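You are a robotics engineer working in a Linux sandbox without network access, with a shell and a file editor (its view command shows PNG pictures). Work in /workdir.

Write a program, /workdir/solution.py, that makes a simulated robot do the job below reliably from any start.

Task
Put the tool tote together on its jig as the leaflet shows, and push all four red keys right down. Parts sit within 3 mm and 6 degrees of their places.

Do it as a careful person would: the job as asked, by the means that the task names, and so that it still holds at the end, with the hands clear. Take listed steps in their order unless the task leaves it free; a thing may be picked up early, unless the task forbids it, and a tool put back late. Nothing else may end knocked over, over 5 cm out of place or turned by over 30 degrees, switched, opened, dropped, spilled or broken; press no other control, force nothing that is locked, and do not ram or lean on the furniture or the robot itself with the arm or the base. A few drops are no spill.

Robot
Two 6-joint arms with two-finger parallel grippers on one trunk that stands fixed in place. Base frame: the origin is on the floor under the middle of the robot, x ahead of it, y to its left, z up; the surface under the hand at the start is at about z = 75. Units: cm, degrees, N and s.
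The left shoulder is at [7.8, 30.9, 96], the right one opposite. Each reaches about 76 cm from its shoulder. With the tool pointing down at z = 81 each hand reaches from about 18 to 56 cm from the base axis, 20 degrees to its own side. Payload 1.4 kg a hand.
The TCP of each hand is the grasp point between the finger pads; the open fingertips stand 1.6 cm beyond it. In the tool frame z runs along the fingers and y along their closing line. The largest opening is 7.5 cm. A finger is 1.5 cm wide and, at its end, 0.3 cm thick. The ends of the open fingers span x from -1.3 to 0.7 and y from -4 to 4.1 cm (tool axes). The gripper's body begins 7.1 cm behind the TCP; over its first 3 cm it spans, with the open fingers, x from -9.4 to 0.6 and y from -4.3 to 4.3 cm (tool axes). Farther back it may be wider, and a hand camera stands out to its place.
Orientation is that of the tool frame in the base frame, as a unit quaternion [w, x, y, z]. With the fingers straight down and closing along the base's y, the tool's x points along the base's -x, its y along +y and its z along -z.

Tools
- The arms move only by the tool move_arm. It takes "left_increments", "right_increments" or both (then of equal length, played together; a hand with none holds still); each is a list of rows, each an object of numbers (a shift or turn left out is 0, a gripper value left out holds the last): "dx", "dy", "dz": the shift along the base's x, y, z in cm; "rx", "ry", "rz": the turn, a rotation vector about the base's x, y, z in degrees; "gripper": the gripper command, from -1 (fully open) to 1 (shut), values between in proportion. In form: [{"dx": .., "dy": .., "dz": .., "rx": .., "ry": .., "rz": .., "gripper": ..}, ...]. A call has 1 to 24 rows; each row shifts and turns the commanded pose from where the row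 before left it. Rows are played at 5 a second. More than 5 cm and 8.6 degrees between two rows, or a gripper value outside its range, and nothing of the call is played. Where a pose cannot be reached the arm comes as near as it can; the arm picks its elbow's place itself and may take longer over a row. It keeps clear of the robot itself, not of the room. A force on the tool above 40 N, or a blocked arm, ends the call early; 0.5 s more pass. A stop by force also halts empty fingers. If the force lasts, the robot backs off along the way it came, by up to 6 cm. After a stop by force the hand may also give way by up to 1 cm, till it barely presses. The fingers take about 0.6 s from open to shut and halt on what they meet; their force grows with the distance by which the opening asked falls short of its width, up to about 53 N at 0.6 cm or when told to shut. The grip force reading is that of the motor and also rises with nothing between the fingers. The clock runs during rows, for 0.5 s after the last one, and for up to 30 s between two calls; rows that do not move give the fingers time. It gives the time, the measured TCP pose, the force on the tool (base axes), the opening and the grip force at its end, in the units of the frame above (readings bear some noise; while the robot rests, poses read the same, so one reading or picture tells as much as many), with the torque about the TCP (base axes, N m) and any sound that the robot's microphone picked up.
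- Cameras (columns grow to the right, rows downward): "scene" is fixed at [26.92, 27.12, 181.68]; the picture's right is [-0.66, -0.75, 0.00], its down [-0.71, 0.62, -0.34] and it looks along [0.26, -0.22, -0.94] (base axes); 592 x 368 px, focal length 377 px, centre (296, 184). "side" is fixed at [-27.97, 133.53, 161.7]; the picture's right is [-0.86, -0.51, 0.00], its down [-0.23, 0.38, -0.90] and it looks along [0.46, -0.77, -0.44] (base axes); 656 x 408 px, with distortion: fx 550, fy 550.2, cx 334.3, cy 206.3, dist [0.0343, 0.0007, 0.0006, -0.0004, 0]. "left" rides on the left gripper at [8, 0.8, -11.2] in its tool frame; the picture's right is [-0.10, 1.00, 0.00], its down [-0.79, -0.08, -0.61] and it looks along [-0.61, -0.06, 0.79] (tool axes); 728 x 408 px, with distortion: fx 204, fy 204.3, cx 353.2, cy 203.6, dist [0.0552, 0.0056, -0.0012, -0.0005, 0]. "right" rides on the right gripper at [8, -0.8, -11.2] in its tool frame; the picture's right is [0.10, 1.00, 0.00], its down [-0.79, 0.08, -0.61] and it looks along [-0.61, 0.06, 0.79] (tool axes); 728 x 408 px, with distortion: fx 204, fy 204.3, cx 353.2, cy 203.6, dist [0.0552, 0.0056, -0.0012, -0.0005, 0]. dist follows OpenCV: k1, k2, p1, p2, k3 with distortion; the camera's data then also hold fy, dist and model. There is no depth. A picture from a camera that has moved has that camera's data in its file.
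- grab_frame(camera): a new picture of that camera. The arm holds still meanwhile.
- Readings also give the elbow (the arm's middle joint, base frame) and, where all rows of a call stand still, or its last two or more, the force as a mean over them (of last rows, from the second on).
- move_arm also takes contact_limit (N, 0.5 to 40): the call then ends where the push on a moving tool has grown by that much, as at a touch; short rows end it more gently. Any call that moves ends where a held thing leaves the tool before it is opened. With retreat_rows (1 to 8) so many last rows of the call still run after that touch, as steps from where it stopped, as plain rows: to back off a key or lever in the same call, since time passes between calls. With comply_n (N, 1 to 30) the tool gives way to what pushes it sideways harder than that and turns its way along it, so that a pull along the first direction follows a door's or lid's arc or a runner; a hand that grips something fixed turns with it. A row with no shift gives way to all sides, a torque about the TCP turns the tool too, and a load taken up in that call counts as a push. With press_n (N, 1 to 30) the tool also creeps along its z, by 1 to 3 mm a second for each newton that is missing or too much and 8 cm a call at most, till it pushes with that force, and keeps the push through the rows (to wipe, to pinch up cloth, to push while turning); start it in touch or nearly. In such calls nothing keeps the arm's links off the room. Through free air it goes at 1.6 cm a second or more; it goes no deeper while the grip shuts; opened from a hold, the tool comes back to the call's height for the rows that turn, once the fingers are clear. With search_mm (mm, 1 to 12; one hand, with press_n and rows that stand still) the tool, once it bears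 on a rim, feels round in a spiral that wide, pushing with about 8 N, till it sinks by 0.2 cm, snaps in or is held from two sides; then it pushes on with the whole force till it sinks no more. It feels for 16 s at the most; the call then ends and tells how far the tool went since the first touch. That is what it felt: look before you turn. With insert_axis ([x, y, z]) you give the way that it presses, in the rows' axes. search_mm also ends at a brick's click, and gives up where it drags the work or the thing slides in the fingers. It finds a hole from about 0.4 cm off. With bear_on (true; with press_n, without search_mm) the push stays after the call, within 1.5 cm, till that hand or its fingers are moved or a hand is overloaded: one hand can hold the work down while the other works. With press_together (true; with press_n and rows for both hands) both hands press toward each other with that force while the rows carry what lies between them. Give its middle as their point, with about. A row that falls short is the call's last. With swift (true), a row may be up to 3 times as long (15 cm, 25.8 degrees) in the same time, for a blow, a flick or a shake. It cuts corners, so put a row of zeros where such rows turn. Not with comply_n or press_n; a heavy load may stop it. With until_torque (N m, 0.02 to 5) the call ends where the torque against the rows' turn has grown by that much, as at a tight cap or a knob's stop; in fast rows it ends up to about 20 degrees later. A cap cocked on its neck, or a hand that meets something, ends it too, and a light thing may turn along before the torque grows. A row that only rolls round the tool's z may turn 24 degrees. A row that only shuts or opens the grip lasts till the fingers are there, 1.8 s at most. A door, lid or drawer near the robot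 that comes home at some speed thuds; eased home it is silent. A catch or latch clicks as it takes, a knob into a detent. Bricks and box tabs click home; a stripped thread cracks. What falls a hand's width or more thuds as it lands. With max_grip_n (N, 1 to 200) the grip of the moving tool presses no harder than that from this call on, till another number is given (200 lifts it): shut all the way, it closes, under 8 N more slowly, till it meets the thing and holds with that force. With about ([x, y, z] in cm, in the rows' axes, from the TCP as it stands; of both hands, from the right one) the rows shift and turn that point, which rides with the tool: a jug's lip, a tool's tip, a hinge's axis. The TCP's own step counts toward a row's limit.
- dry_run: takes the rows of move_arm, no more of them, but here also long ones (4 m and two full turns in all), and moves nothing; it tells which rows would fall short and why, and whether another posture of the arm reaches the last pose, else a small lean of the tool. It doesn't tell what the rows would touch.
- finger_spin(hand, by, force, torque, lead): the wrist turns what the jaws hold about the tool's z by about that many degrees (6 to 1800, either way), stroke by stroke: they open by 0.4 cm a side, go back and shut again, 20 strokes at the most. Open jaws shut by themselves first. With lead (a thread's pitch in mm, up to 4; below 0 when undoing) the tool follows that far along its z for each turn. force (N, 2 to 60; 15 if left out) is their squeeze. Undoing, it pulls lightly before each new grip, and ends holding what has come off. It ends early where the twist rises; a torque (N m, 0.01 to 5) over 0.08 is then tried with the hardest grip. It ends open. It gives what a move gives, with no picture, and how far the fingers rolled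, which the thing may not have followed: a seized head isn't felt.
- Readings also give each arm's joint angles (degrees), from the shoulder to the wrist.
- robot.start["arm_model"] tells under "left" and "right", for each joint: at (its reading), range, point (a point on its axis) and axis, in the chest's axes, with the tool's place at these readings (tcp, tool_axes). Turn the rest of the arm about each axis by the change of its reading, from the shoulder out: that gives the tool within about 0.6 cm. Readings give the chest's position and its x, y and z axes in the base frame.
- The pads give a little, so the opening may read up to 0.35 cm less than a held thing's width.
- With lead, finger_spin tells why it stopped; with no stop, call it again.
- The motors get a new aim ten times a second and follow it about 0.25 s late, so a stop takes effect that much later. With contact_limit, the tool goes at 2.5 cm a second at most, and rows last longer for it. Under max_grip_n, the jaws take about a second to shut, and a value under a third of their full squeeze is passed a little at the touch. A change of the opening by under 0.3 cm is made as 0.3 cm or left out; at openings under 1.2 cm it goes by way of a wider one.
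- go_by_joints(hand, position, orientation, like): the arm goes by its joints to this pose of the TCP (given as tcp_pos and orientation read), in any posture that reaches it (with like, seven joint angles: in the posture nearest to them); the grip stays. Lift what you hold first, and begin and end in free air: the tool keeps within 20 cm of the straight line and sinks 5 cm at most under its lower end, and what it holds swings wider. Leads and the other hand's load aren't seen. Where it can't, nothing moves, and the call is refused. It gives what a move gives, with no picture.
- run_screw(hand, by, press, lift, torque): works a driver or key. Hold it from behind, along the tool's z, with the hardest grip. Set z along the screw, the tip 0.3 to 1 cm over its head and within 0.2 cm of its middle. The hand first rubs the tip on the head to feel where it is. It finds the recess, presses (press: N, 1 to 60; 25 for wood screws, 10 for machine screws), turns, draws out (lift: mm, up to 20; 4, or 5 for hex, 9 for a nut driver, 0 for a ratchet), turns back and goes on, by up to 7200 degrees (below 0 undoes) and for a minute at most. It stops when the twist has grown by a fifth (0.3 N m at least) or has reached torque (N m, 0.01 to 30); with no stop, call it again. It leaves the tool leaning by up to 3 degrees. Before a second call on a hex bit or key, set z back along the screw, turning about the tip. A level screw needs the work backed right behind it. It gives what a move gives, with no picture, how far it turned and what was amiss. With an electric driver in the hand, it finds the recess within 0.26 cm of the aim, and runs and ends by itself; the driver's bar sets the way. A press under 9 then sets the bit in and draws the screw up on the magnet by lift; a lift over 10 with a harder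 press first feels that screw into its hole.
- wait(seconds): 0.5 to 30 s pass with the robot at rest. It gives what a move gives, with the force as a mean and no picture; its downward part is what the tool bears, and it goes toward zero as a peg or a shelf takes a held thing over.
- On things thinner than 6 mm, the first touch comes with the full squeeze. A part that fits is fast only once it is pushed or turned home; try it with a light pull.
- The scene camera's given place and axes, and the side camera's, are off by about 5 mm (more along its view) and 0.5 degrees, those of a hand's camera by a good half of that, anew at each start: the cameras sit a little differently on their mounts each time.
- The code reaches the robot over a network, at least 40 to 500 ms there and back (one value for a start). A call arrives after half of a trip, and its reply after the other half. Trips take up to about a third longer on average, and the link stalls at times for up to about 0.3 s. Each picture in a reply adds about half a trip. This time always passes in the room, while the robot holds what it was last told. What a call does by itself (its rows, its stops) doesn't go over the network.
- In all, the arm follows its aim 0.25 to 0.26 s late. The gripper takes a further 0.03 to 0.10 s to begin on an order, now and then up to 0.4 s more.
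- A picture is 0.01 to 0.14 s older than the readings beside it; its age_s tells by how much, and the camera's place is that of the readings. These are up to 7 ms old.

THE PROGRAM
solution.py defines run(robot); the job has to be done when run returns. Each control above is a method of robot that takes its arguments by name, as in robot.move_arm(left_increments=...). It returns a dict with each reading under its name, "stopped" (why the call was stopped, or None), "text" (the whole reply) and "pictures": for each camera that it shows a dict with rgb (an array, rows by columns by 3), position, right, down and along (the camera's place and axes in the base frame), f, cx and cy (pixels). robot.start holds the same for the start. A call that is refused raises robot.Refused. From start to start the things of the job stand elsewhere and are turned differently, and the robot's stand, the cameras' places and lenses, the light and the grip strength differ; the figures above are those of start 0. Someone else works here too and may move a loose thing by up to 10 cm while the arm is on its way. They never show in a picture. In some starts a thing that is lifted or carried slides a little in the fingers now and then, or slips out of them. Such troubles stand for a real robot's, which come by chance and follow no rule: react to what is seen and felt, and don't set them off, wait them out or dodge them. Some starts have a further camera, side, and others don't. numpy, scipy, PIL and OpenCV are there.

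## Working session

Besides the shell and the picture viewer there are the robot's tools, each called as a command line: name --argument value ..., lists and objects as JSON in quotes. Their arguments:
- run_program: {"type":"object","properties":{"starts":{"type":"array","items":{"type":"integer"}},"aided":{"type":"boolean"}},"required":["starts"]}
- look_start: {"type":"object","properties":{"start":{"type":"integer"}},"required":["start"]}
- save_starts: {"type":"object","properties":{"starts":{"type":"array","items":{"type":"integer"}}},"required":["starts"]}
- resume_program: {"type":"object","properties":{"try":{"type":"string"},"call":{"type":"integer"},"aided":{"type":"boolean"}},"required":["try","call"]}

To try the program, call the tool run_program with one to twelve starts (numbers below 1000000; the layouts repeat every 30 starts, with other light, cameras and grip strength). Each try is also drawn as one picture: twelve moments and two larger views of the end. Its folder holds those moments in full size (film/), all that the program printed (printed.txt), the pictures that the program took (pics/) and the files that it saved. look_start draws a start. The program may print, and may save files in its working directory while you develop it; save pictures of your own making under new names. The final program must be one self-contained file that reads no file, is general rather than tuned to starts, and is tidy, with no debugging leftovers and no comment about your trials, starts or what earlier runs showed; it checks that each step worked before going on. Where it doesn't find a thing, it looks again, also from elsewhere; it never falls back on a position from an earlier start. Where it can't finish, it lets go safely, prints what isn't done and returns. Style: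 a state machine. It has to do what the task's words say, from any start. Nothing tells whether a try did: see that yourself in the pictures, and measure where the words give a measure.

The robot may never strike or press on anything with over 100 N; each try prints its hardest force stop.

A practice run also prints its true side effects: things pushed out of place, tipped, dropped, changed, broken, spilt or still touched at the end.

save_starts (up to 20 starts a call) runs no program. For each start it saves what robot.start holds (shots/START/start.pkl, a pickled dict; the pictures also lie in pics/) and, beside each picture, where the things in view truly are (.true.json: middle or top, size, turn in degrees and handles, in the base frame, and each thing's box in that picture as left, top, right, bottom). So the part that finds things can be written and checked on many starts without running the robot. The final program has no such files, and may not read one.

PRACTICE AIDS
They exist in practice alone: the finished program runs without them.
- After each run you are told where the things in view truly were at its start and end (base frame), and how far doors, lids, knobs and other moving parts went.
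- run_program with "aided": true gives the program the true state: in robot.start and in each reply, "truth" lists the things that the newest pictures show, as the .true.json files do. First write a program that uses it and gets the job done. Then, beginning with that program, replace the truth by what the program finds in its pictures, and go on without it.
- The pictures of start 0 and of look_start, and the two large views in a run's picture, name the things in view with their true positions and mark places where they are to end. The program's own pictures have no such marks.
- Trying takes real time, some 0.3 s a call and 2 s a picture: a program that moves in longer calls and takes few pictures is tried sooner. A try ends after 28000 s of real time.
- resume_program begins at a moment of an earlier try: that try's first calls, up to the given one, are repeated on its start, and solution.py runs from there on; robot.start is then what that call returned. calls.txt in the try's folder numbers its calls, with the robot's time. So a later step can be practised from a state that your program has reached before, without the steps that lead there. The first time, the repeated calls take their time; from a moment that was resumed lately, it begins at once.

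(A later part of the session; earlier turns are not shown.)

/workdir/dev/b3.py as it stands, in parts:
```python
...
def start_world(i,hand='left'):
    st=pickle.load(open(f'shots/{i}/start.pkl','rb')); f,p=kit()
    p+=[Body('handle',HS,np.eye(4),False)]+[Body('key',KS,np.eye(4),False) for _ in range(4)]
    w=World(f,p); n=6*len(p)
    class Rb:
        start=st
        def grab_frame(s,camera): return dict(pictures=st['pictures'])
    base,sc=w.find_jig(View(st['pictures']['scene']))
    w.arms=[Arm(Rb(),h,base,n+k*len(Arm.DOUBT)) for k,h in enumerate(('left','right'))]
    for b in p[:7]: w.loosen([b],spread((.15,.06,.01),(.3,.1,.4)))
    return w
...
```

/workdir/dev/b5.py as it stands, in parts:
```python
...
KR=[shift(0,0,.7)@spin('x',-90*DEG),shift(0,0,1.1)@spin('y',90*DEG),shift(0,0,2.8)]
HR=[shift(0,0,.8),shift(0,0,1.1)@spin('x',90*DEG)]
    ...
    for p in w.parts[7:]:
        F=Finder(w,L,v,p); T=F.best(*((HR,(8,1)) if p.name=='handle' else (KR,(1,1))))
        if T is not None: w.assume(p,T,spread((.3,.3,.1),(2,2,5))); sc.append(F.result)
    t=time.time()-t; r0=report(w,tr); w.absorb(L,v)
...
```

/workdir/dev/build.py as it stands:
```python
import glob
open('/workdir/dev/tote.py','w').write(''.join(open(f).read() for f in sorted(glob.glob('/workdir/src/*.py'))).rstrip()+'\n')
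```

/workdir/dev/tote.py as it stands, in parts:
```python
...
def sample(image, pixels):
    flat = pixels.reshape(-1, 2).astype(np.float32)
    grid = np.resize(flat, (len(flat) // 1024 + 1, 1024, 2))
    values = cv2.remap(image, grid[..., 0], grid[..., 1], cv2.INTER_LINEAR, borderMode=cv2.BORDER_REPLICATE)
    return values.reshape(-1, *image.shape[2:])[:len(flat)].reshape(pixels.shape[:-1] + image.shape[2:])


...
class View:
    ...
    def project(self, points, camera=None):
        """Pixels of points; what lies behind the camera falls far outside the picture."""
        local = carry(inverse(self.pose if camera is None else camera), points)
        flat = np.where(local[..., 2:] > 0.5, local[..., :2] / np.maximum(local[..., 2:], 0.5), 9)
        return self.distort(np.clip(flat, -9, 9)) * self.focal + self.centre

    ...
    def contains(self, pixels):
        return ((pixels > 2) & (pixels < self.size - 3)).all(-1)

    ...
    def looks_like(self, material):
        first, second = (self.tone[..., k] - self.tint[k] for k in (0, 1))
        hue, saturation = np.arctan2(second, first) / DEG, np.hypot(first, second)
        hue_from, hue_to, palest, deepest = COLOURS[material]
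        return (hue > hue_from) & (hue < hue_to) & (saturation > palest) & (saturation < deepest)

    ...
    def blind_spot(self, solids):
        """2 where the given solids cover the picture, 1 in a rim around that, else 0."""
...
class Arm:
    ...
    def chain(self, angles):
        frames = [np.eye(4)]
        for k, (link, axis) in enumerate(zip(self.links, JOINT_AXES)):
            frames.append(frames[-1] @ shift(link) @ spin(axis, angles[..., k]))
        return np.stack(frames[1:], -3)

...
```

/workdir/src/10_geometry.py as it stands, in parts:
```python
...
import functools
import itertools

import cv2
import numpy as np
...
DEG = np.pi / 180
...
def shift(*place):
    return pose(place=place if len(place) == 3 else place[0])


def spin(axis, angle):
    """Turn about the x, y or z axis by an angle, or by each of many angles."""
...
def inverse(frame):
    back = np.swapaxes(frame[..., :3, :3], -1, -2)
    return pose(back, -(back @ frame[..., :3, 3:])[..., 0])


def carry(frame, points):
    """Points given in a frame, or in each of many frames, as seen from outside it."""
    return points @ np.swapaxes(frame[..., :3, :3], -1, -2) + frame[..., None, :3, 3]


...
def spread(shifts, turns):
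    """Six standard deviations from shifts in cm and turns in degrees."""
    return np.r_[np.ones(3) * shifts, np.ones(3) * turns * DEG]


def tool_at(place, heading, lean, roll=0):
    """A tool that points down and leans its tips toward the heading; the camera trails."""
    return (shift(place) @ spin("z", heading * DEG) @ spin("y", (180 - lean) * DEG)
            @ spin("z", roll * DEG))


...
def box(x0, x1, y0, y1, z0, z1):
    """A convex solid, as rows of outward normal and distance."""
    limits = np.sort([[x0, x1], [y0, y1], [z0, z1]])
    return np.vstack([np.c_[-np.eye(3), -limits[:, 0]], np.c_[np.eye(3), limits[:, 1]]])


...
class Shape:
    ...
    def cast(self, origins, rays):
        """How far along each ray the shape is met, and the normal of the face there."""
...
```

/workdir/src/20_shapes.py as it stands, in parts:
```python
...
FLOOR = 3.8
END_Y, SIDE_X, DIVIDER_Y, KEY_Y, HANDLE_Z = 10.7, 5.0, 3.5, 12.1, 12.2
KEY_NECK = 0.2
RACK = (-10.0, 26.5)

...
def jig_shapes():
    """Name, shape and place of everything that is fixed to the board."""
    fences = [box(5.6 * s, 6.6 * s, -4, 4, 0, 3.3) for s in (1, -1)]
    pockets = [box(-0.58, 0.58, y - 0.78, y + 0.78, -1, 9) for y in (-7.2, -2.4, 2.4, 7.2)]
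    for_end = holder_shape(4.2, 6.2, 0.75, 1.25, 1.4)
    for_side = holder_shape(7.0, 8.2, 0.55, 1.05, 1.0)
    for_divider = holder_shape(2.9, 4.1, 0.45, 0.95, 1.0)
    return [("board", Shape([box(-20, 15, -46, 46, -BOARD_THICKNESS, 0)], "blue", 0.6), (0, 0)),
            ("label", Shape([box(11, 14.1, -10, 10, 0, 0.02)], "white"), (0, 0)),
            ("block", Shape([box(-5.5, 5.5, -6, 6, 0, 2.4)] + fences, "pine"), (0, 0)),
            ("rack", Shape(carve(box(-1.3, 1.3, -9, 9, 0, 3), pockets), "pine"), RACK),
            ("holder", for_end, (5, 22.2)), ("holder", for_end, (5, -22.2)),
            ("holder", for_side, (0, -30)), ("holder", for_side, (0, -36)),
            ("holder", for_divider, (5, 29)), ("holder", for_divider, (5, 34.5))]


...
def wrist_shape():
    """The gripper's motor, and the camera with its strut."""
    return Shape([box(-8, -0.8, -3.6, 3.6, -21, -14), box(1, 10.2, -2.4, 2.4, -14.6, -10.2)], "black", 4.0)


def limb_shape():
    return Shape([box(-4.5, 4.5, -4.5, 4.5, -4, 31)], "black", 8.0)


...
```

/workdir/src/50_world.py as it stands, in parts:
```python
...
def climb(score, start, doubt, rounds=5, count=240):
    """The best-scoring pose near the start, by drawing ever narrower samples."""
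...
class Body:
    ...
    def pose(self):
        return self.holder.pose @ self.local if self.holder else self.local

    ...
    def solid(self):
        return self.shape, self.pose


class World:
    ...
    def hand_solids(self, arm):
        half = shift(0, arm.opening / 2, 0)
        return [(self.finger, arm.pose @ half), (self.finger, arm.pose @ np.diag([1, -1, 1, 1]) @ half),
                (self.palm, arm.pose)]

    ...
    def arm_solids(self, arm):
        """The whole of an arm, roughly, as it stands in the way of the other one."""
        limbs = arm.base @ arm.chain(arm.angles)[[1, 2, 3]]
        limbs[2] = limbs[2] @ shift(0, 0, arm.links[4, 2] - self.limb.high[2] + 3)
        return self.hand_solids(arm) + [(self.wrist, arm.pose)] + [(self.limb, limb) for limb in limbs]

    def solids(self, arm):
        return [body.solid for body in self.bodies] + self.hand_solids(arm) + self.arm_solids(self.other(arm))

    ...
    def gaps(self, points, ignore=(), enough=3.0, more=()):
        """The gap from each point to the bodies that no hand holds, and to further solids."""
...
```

View /workdir/runs/011_start0/film.png

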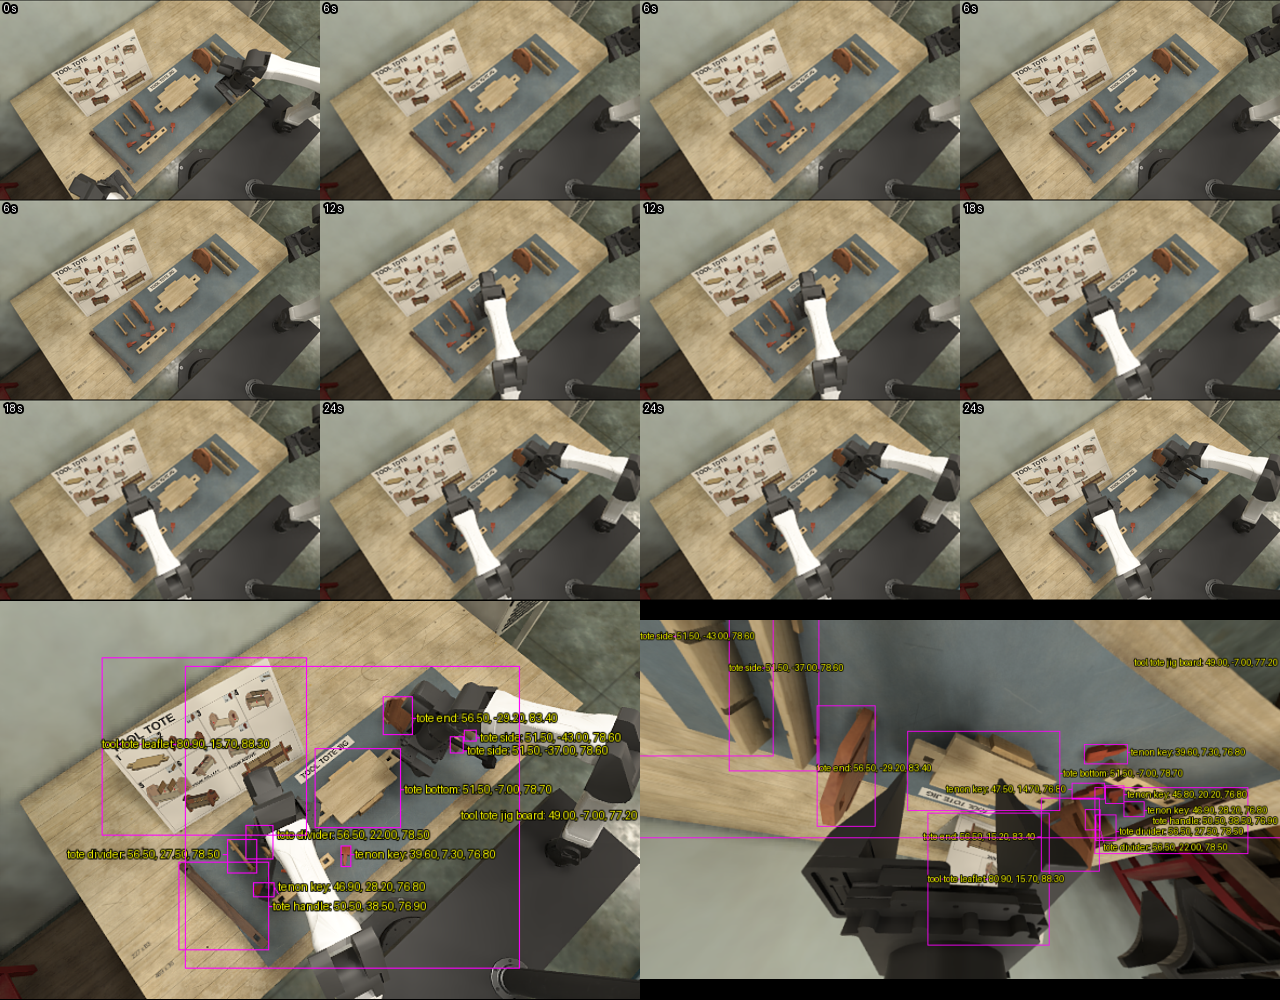

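```bash
cd /workdir && python - <<'E'
s=open('src/50_world.py').read()
s=s.replace('''        limbs = arm.base @ arm.chain(arm.angles)[[1, 2, 3]]
        limbs[2] = limbs[2] @ shift(0, 0, arm.links[4, 2] - self.limb.high[2] + 3)
''','''        limbs = arm.base @ arm.chain(arm.angles)[1:3]
''')
open('src/50_world.py','w').write(s)
s=open('src/20_shapes.py').read()
s=s.replace('box(-4.5, 4.5, -4.5, 4.5, -4, 31)','box(-4.5, 4.5, -4.5, 4.5, -4, 29)').replace('box(-8, -0.8, -3.6, 3.6, -21, -14)','box(-8, -0.8, -3.6, 3.6, -23, -14)')
open('src/20_shapes.py','w').write(s)
E
cat > src/45_leaflet.py <<'E'

# ---------------------------------------------------------------- what the leaflet asks for

CONTACT = shift(0.15, 0, 1.0)
SAME, HALF_TURN, QUARTER_TURN = np.eye(4), spin("z", np.pi), spin("z", np.pi / 2)
OVERTURN = spin("x", np.pi)


def hold_at(spot, heading, lean, roll=0):
    """The tool whose pads meet at a spot."""
    return tool_at(spot, heading, lean, roll) @ inverse(CONTACT)


class Kind(NamedTuple):
    """The axis and the width by which such parts are gripped, the turns that leave them
    the same, and the ways in which they can lie on the board, the likeliest first."""
    across: int
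    width: float
    turns: tuple
    rests: tuple


def lying(height, axis="x", angle=0):
    return shift(0, 0, height) @ spin(axis, angle * DEG)


KINDS = dict(
    end=Kind(1, 1.4, (SAME,), (lying(0.7, "x", 90), lying(0.7, "x", -90), SAME)),
    side=Kind(1, 1.0, (SAME,), (lying(0.5, "x", 90), lying(0.5, "x", -90), SAME)),
    divider=Kind(1, 0.8, (SAME, HALF_TURN), (lying(0.4, "x", 90), SAME)),
    handle=Kind(1, 2.2, (SAME, HALF_TURN, OVERTURN, OVERTURN @ HALF_TURN), (lying(0.8), lying(1.1, "x", 90))),
    key=Kind(0, 2.2, (SAME, HALF_TURN), (lying(0.7, "x", 90), lying(1.1, "y", 90))))


class Slot:
    """The place of one part in the tote: who fits it, from where, and with which holds."""

    def __init__(self, label, kind, sign, goal, way, tools):
        self.label, self.kind, self.sign, self.goal = label, kind, sign, goal
        self.way = np.array([shift(offset) @ goal for offset in [*way, (0, 0, 0)]])
        self.holds = [inverse(goal) @ tool for tool in tools]
        self.part, self.setbacks = None, 0


def leaflet():
    """The slots in the order of the leaflet; sign is 1 for the left hand and -1 for the right."""
    hands = (("left", 1), ("right", -1))

    def end(name, s):
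        return Slot(f"{name} end", "end", s, shift(0, s * END_Y, 0) @ (SAME if s > 0 else HALF_TURN),
                    [(0, 5.6 * s, 2.4), (0, 5.4 * s, 0)],
                    [hold_at((-0.8, s * END_Y, 9), 0, lean) for lean in (35, 45, 25)])

    def key(name, s, level, through):
        return Slot(f"{name} key of the {through}", "key", s, shift(0, s * KEY_Y, level - KEY_NECK),
                    [(0, 0.4 * s, 4.2)],
                    [hold_at((0, s * (KEY_Y + 0.3), level + 1.3), -90 * s, lean, 180) for lean in (45, 40, 50)])

    def side(name, s, leans):
        return Slot(f"{name} side", "side", -1, shift(s * SIDE_X, 0, FLOOR) @ spin("z", -s * np.pi / 2),
                    [(0, 0, 9.2), (0, 0, 4)], [hold_at((s * SIDE_X, 0, FLOOR + 3.7), 90, lean) for lean in leans])

    def divider(name, s):
        return Slot(f"{name} divider", "divider", 1, shift(0, s * DIVIDER_Y, FLOOR), [(0, 0, 6)],
                    [hold_at((x, s * DIVIDER_Y, FLOOR + z), 0, lean)
                     for x, z, lean in ((0, 3.6, 40), (0, 3.6, 48), (-1.2, 3.9, 55), (-2, 4.0, 55))])

    handle = Slot("handle", "handle", 1, shift(0, 0, HANDLE_Z) @ QUARTER_TURN, [(0, 27.5, 0), (0, 14, 0)],
                  [hold_at((0, 13.6, HANDLE_Z + 0.15), -90, lean, roll)
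                   for lean, roll in ((45, 0), (40, 0), (35, 180), (20, 180), (0, 180))])
    return [*(end(*hand) for hand in hands), *(key(*hand, FLOOR, "bottom") for hand in hands),
            side("far", 1, (60, 58)), side("near", -1, (30, 40, 50)), divider("right", -1), divider("left", 1),
            handle, *(key(*hand, HANDLE_Z + 0.8, "handle") for hand in hands)]
E
cat > src/55_finder.py <<'E'

class Finder:
    """Looks in one picture for a part whose place is not known, by its colour and its silhouette."""

    def __init__(self, world, arm, view, part):
        self.world, self.view, self.shape, self.name = world, view, part.shape, part.name
        self.eye, self.solids = view.pose[:3, 3], world.solids(arm)
        self.alike = view.looks_like(part.shape.material).astype(np.uint8)
        self.explained = view.blind_spot([solid for solid in self.solids if solid[0].material == self.shape.material]) > 0
        self.explained |= view.blind_spot(world.hand_solids(arm)) > 1
        self.probes = part.shape.outline[::len(part.shape.outline) // 70 + 1]
        self.depth = self.off_colour = None

    def on_level(self, rays, height):
        return self.eye + rays * ((height - self.eye[2]) / np.minimum(rays[:, 2:], -1e-3))

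    def patches(self, near):
        """Pixels of each unexplained patch of the right colour over the work area, the likeliest first."""
        mask = cv2.morphologyEx(self.alike * ~self.explained, cv2.MORPH_OPEN, np.ones((3, 3)))
        labels, found = cv2.connectedComponents(mask)[1], []
        for label in np.flatnonzero(np.bincount(labels.ravel())[1:] > 30) + 1:
            pixels = np.argwhere(labels == label)[:, ::-1].astype(float)
            spots = self.on_level(self.view.rays(pixels), 1.0)
            rim = 0 if self.shape.material == "pine" else 16
            inside = (np.abs(spots[:, 0] + 2.5) < 17 + rim) & (np.abs(spots[:, 1]) < 45.5 + rim)
            distance = 0 if near is None else np.linalg.norm(spots[:, :2] - near[:2], axis=1).min()
            if inside.sum() > 30 and distance < 2:
                found.append((inside.sum() / (0.3 + distance), pixels[inside]))
        return [pixels for _, pixels in sorted(found, key=lambda entry: -entry[0])[:4]]

    def score(self, rays, frames):
        """The share of the rays that each pose covers, less what it puts where the part cannot be."""
        origins = np.repeat(carry(inverse(frames), self.eye[None]), len(rays), axis=1)
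        directions = rays @ frames[:, :3, :3]
        covered = np.isfinite(self.shape.cast(origins.reshape(-1, 3), directions.reshape(-1, 3))[0])
        points = carry(frames, self.probes)
        pixels = self.view.project(points)
        shows = sample(self.depth, pixels / 4) > np.linalg.norm(points - self.eye, axis=-1) - 0.4
        wrong = np.where(shows & self.view.contains(pixels), sample(self.off_colour, pixels), 0.1)
        sunk = np.minimum(-self.world.gaps(points, enough=0), 0.5)
        return covered.reshape(len(frames), -1).mean(1) - 2 * wrong.mean(1) - 4 * sunk.mean(1)

    def overlaps(self, patch, frames):
        """What each pose's silhouette shares with the patch, over what the two cover together."""
        extent = np.vstack([patch, self.view.project(carry(frames, self.probes)).reshape(-1, 2)])
        low, high = np.clip([extent.min(0) - 2, extent.max(0) + 2], 0, self.view.size - 1).astype(int)
        stride = int(np.sqrt(np.prod(high - low) / 8000)) + 1
        pixels = np.mgrid[low[0]:high[0] + 1:stride, low[1]:high[1] + 1:stride].reshape(2, -1).T
        pixels = pixels[~self.explained[pixels[:, 1], pixels[:, 0]]]
        rays, alike = self.view.rays(pixels.astype(float)), self.alike[pixels[:, 1], pixels[:, 0]] > 0
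        own = alike & (cKDTree(patch).query(pixels, distance_upper_bound=2)[0] < 2)
        depth = cast(self.solids, self.eye, rays)[0]
        hits = np.array([cast([(self.shape, frame)], self.eye, rays)[0] < depth + 0.2 for frame in frames])
        return (hits & alike).sum(1) / np.maximum((hits | own).sum(1), 1)

    def guesses(self, patch):
        """Poses that could account for a patch, each with a bonus for being likely."""
        middle = (self.shape.low + self.shape.high) / 2
        size = np.linalg.norm(self.shape.high - middle)
        headings = spin("z", np.linspace(0, 2 * np.pi, int(9 * size), endpoint=False))
        all_rays = self.view.rays(patch)
        rays = all_rays[::len(patch) // 160 + 1]
        tilt = (8, 1) if self.name == "handle" else (1, 1)
        doubt = np.diag(spread((0.3, 0.3, 0.02 * tilt[0]), (*tilt, 20 / size)) ** 2)
        for k, rest in enumerate(KINDS[self.name].rests):
            spots = self.on_level(all_rays, carry(rest, middle[None])[0, 2])
            spots = spots[np.unique(np.floor(spots[:, :2] / (0.4 + size / 25)), axis=0, return_index=True)[1]]
            centred = pose(rest[:3, :3]) @ shift(-middle)
            frames = (shift(spots[::len(spots) // 70 + 1])[:, None] @ headings).reshape(-1, 4, 4)
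            scores = np.concatenate([self.score(rays[::3], batch @ centred)
                                     for batch in np.array_split(frames, len(frames) // 1500 + 1)])
            first = frames[scores.argmax()]
            second = frames[(scores - (frames[:, :3, 0] @ first[:3, 0] > 0.7)).argmax()]
            for start in (first, second):
                yield climb(lambda trials: self.score(rays, trials @ centred), start, doubt, 4, 120) @ centred, 0.03 * (k == 0)
        if self.name == "key":
            yield from ((shift(RACK[0], RACK[1] + y, 3 - KEY_NECK), 0.05) for y in POCKETS)

    def best(self, near=None):
        """The likeliest pose of the part, or None."""
        for patch in self.patches(near):
            if self.depth is None:
                grid = self.view.grid(4)
                depth = cast(self.solids, self.eye, self.view.rays(grid.reshape(-1, 2)))[0].reshape(grid.shape[:2])
                self.depth = cv2.erode(np.minimum(depth, 999).astype(np.float32), np.ones((2, 2)))
                self.off_colour = np.clip(cv2.distanceTransform(1 - self.alike, cv2.DIST_L2, 3) / 3 - 0.25, 0, 1)
            frames, bonuses = map(np.array, zip(*self.guesses(patch)))
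            merits = self.overlaps(patch, frames) + bonuses
            if merits.max() > 0.35:
                self.result = merits
                return frames[merits.argmax()]
        return None
E
python - <<'E'
s=open('/workdir/src/20_shapes.py').read()
s=s.replace("RACK = (-10.0, 26.5)","RACK, POCKETS = (-10.0, 26.5), (-7.2, -2.4, 2.4, 7.2)").replace("for y in (-7.2, -2.4, 2.4, 7.2)]","for y in POCKETS]")
open('/workdir/src/20_shapes.py','w').write(s)
s=open('/workdir/src/10_geometry.py').read()
s=s.replace("import itertools\n","import itertools\nfrom typing import NamedTuple\n")
open('/workdir/src/10_geometry.py','w').write(s)
s=open('/workdir/dev/b3.py').read()
s=s.replace(",np.eye(4),False)",")"); open('/workdir/dev/b3.py','w').write(s)
s=open('/workdir/dev/b5.py').read()
s=s.replace("F.best(*((HR,(8,1)) if p.name=='handle' else (KR,(1,1))))","F.best()").replace("sc.append(F.result)","sc.append(F.result.max())"); open('/workdir/dev/b5.py','w').write(s)
E
python dev/build.py; OMP_NUM_THREADS=1 python dev/b5.py
```

```text
0 2.5s 0.7/0 0.1/-3 0.1/0 0.2/-1 - | 0.8/0 0.1/-3 0.0/0 0.0/0 - [0.91 0.83 0.81 0.89] [1.0, 0.9, 0.8, 0.9]
1 2.5s 0.7/0 0.2/0 0.1/-1 0.1/4 0.2/-6 | 0.7/0 0.0/0 0.0/0 0.1/2 0.0/-2 [0.92 0.83 0.88 0.91 0.78] [1.0, 0.9, 1.0, 0.9, 0.9]
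2 2.0s 0.9/0 0.2/-9 0.3/2 0.1/2 - | 1.0/0 0.3/-7 0.3/1 0.1/1 - [0.95 0.91 0.95 0.88] [1.0, 1.0, 1.0, 0.9]
3 2.6s 0.6/0 0.1/-42 0.1/-2 0.1/2 0.3/1 | 0.6/0 0.2/-44 0.1/-1 0.1/2 0.2/1 [0.91 0.94 0.85 0.84 0.81] [1.0, 0.9, 0.9, 0.9, 0.9]
4 2.2s 1.6/0 0.1/53 1.2/36E 0.2/0 - | 1.5/0 0.1/54 1.2/37E 0.1/0 - [0.86 0.86 0.6  0.86] [1.0, 0.9, 1.0, 0.9]
5 3.0s 0.3/1(t7:11) 0.2/4 0.2/0 0.0/-90U 0.7/17E | 0.2/1(t7:9) 0.2/3 0.2/0 0.1/125U 0.6/17E [0.92 0.85 0.89 0.67 0.77] [1.0, 0.9, 1.0, 0.7, 0.9]
6 3.1s 1.0/1(t8:83) 0.4/58 0.2/1 0.3/3 0.0/-90U | 0.9/1(t8:83) 0.4/58 0.2/0 0.1/2 0.0/55U [0.91 0.86 0.91 0.88 0.7 ] [1.0, 0.9, 1.0, 1.0, 0.7]
7 2.8s 0.4/0(t7:84) 0.2/-65 0.1/0 0.1/3 0.7/-2E | 0.4/0(t7:84) 0.1/-66 0.0/0 0.0/2 0.7/-1E [0.86 0.95 0.91 0.88 0.64] [1.0, 1.0, 1.0, 0.9, 0.7]
8 2.3s 0.8/0 0.2/5 0.2/-7 0.4/-18 - | 0.7/0 0.1/2 0.1/-5 0.4/-16 - [0.89 0.84 0.8  0.68] [1.0, 0.9, 0.9, 0.7]
9 2.8s 0.4/0 0.1/-2 0.2/-6 0.2/9 0.4/-24 | 0.4/0 0.1/-1 0.0/-4 0.1/8 0.5/-23 [0.92 0.89 0.83 0.84 0.65] [1.0, 1.0, 0.9, 0.9, 0.7]
10 2.3s 0.6/0 0.4/6 0.4/2 0.4/87E - | 0.7/0 0.3/3 0.3/0 0.4/88E - [0.91 0.87 0.81 0.76] [1.0, 0.9, 0.9, 0.8]
11 2.5s 0.3/0 0.1/0 0.2/-2 0.1/-4 0.6/24E | 0.3/0 0.1/1 0.1/0 0.1/-3 0.7/23E [0.94 0.89 0.84 0.82 0.75] [0.9, 0.9, 0.9, 0.9, 0.9]
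12 2.2s 0.4/0 0.5/-28 0.3/5 0.1/2 - | 0.6/0 0.5/-30 0.3/2 0.1/1 - [0.92 0.81 0.89 0.86] [1.0, 0.8, 0.9, 0.9]
13 2.1s 0.6/0 0.3/0 0.2/4 0.2/-15 - | 0.7/1 0.3/0 0.2/0 0.1/-13 - [0.94 0.88 0.89 0.66] [1.0, 1.0, 0.9, 0.7]
14 2.6s 0.7/-1 0.1/-1 0.1/1 0.1/0 0.2/0 | 0.7/0 0.1/-1 0.1/0 0.0/0 0.1/0 [0.89 0.96 0.89 0.9  0.79] [1.0, 1.0, 0.9, 1.0, 0.9]
15 2.6s 0.2/0 0.1/4 0.2/-2 0.2/-1 - | 0.4/0 0.2/4 0.2/0 0.2/-1 - [0.9  0.54 0.85 0.9 ] [1.0, 1.0, 0.9, 0.9]
16 2.7s 0.3/0 0.2/-3 0.1/0 0.2/0 0.1/0 | 0.2/0 0.1/-1 0.0/0 0.0/0 0.1/0 [0.87 0.9  0.91 0.85 0.9 ] [1.0, 1.0, 1.0, 0.9, 1.0]
17 2.5s 1.1/-2(t31:5) 0.1/0 0.1/-2 0.2/-4 0.7/0E | 1.2/-2(t31:5) 0.0/0 0.1/-1 0.1/-2 0.7/0E [0.87 0.84 0.86 0.82 0.66] [0.9, 0.9, 0.9, 0.9, 0.7]
18 1.8s 0.2/1 0.3/-4 0.8/21 - - | 0.5/0 0.2/-2 0.8/20 - - [0.94 0.83 0.54] [1.0, 0.9, 0.9]
19 2.1s 0.5/0 0.8/5 0.0/2 0.7/0E - | 0.5/0 0.7/5 0.0/1 0.6/1E - [0.9  0.58 0.83 0.81] [1.0, 0.9, 0.9, 0.9]
20 1.6s 0.8/1(t9:88) 0.2/1 0.3/7 - - | 0.7/2(t9:88) 0.1/1 0.3/6 - - [0.94 0.7  0.74] [1.0, 0.8, 0.8]
21 2.4s 0.6/0 0.3/-2 0.1/1 0.2/-12 2.1/-93 | 0.8/0 0.3/-2 0.3/0 0.1/-11 2.0/-94 [0.95 0.86 0.86 0.73 0.35] [0.9, 0.9, 0.8, 0.8, 0.5]
22 2.8s 0.4/0 0.1/0 0.1/-3 0.0/1 0.8/24E | 0.4/0 0.0/0 0.1/0 0.1/0 0.7/25E [0.92 0.86 0.86 0.85 0.63] [1.0, 0.9, 0.9, 0.9, 0.7]
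23 2.4s 0.5/0 0.1/-3 0.1/71 0.2/0 0.7/-90 | 0.5/0 0.1/-2 0.1/69 0.1/0 0.6/-86 [0.9  0.89 0.88 0.88 0.81] [1.0, 0.9, 0.9, 0.9, 0.8]
24 2.2s 0.5/0 1.9/-3 0.1/2 0.1/-1 - | 0.6/0 2.0/-3 0.0/1 0.1/-1 - [0.94 0.69 0.87 0.87] [1.0, 0.8, 0.9, 0.9]
25 2.0s 0.7/0(t13:87) 0.1/4 0.2/5 0.1/-2 - | 0.7/0(t13:86) 0.1/3 0.1/3 0.1/-2 - [0.93 0.89 0.89 0.87] [1.0, 1.0, 0.9, 0.9]
26 2.5s 0.9/0 0.3/2 0.2/2 0.1/-4 0.0/-7 | 0.9/1 0.3/2 0.1/1 0.1/-2 0.2/-3 [0.93 0.88 0.8  0.8  0.76] [1.0, 0.9, 0.9, 0.9, 0.9]
27 2.4s 0.5/0 0.3/4 0.7/-2E 0.2/3 - | 0.6/0 0.3/1 0.7/-2E 0.3/2 - [0.91 0.87 0.85 0.8 ] [1.0, 0.9, 0.9, 0.9]
28 2.8s 3.0/0 1.5/-2 1.6/176E 1.3/2 - | 3.0/0 1.5/-2 1.7/175E 1.4/1 - [0.86 0.38 0.81 0.56] [0.9, 0.4, 0.8, 0.6]
29 2.7s 0.6/0 0.2/2 0.2/-1 0.1/0 0.3/2 | 0.5/0 0.2/0 0.1/0 0.1/0 0.2/2 [0.91 0.92 0.9  0.91 0.81] [1.0, 1.0, 1.0, 1.0, 0.8]
```

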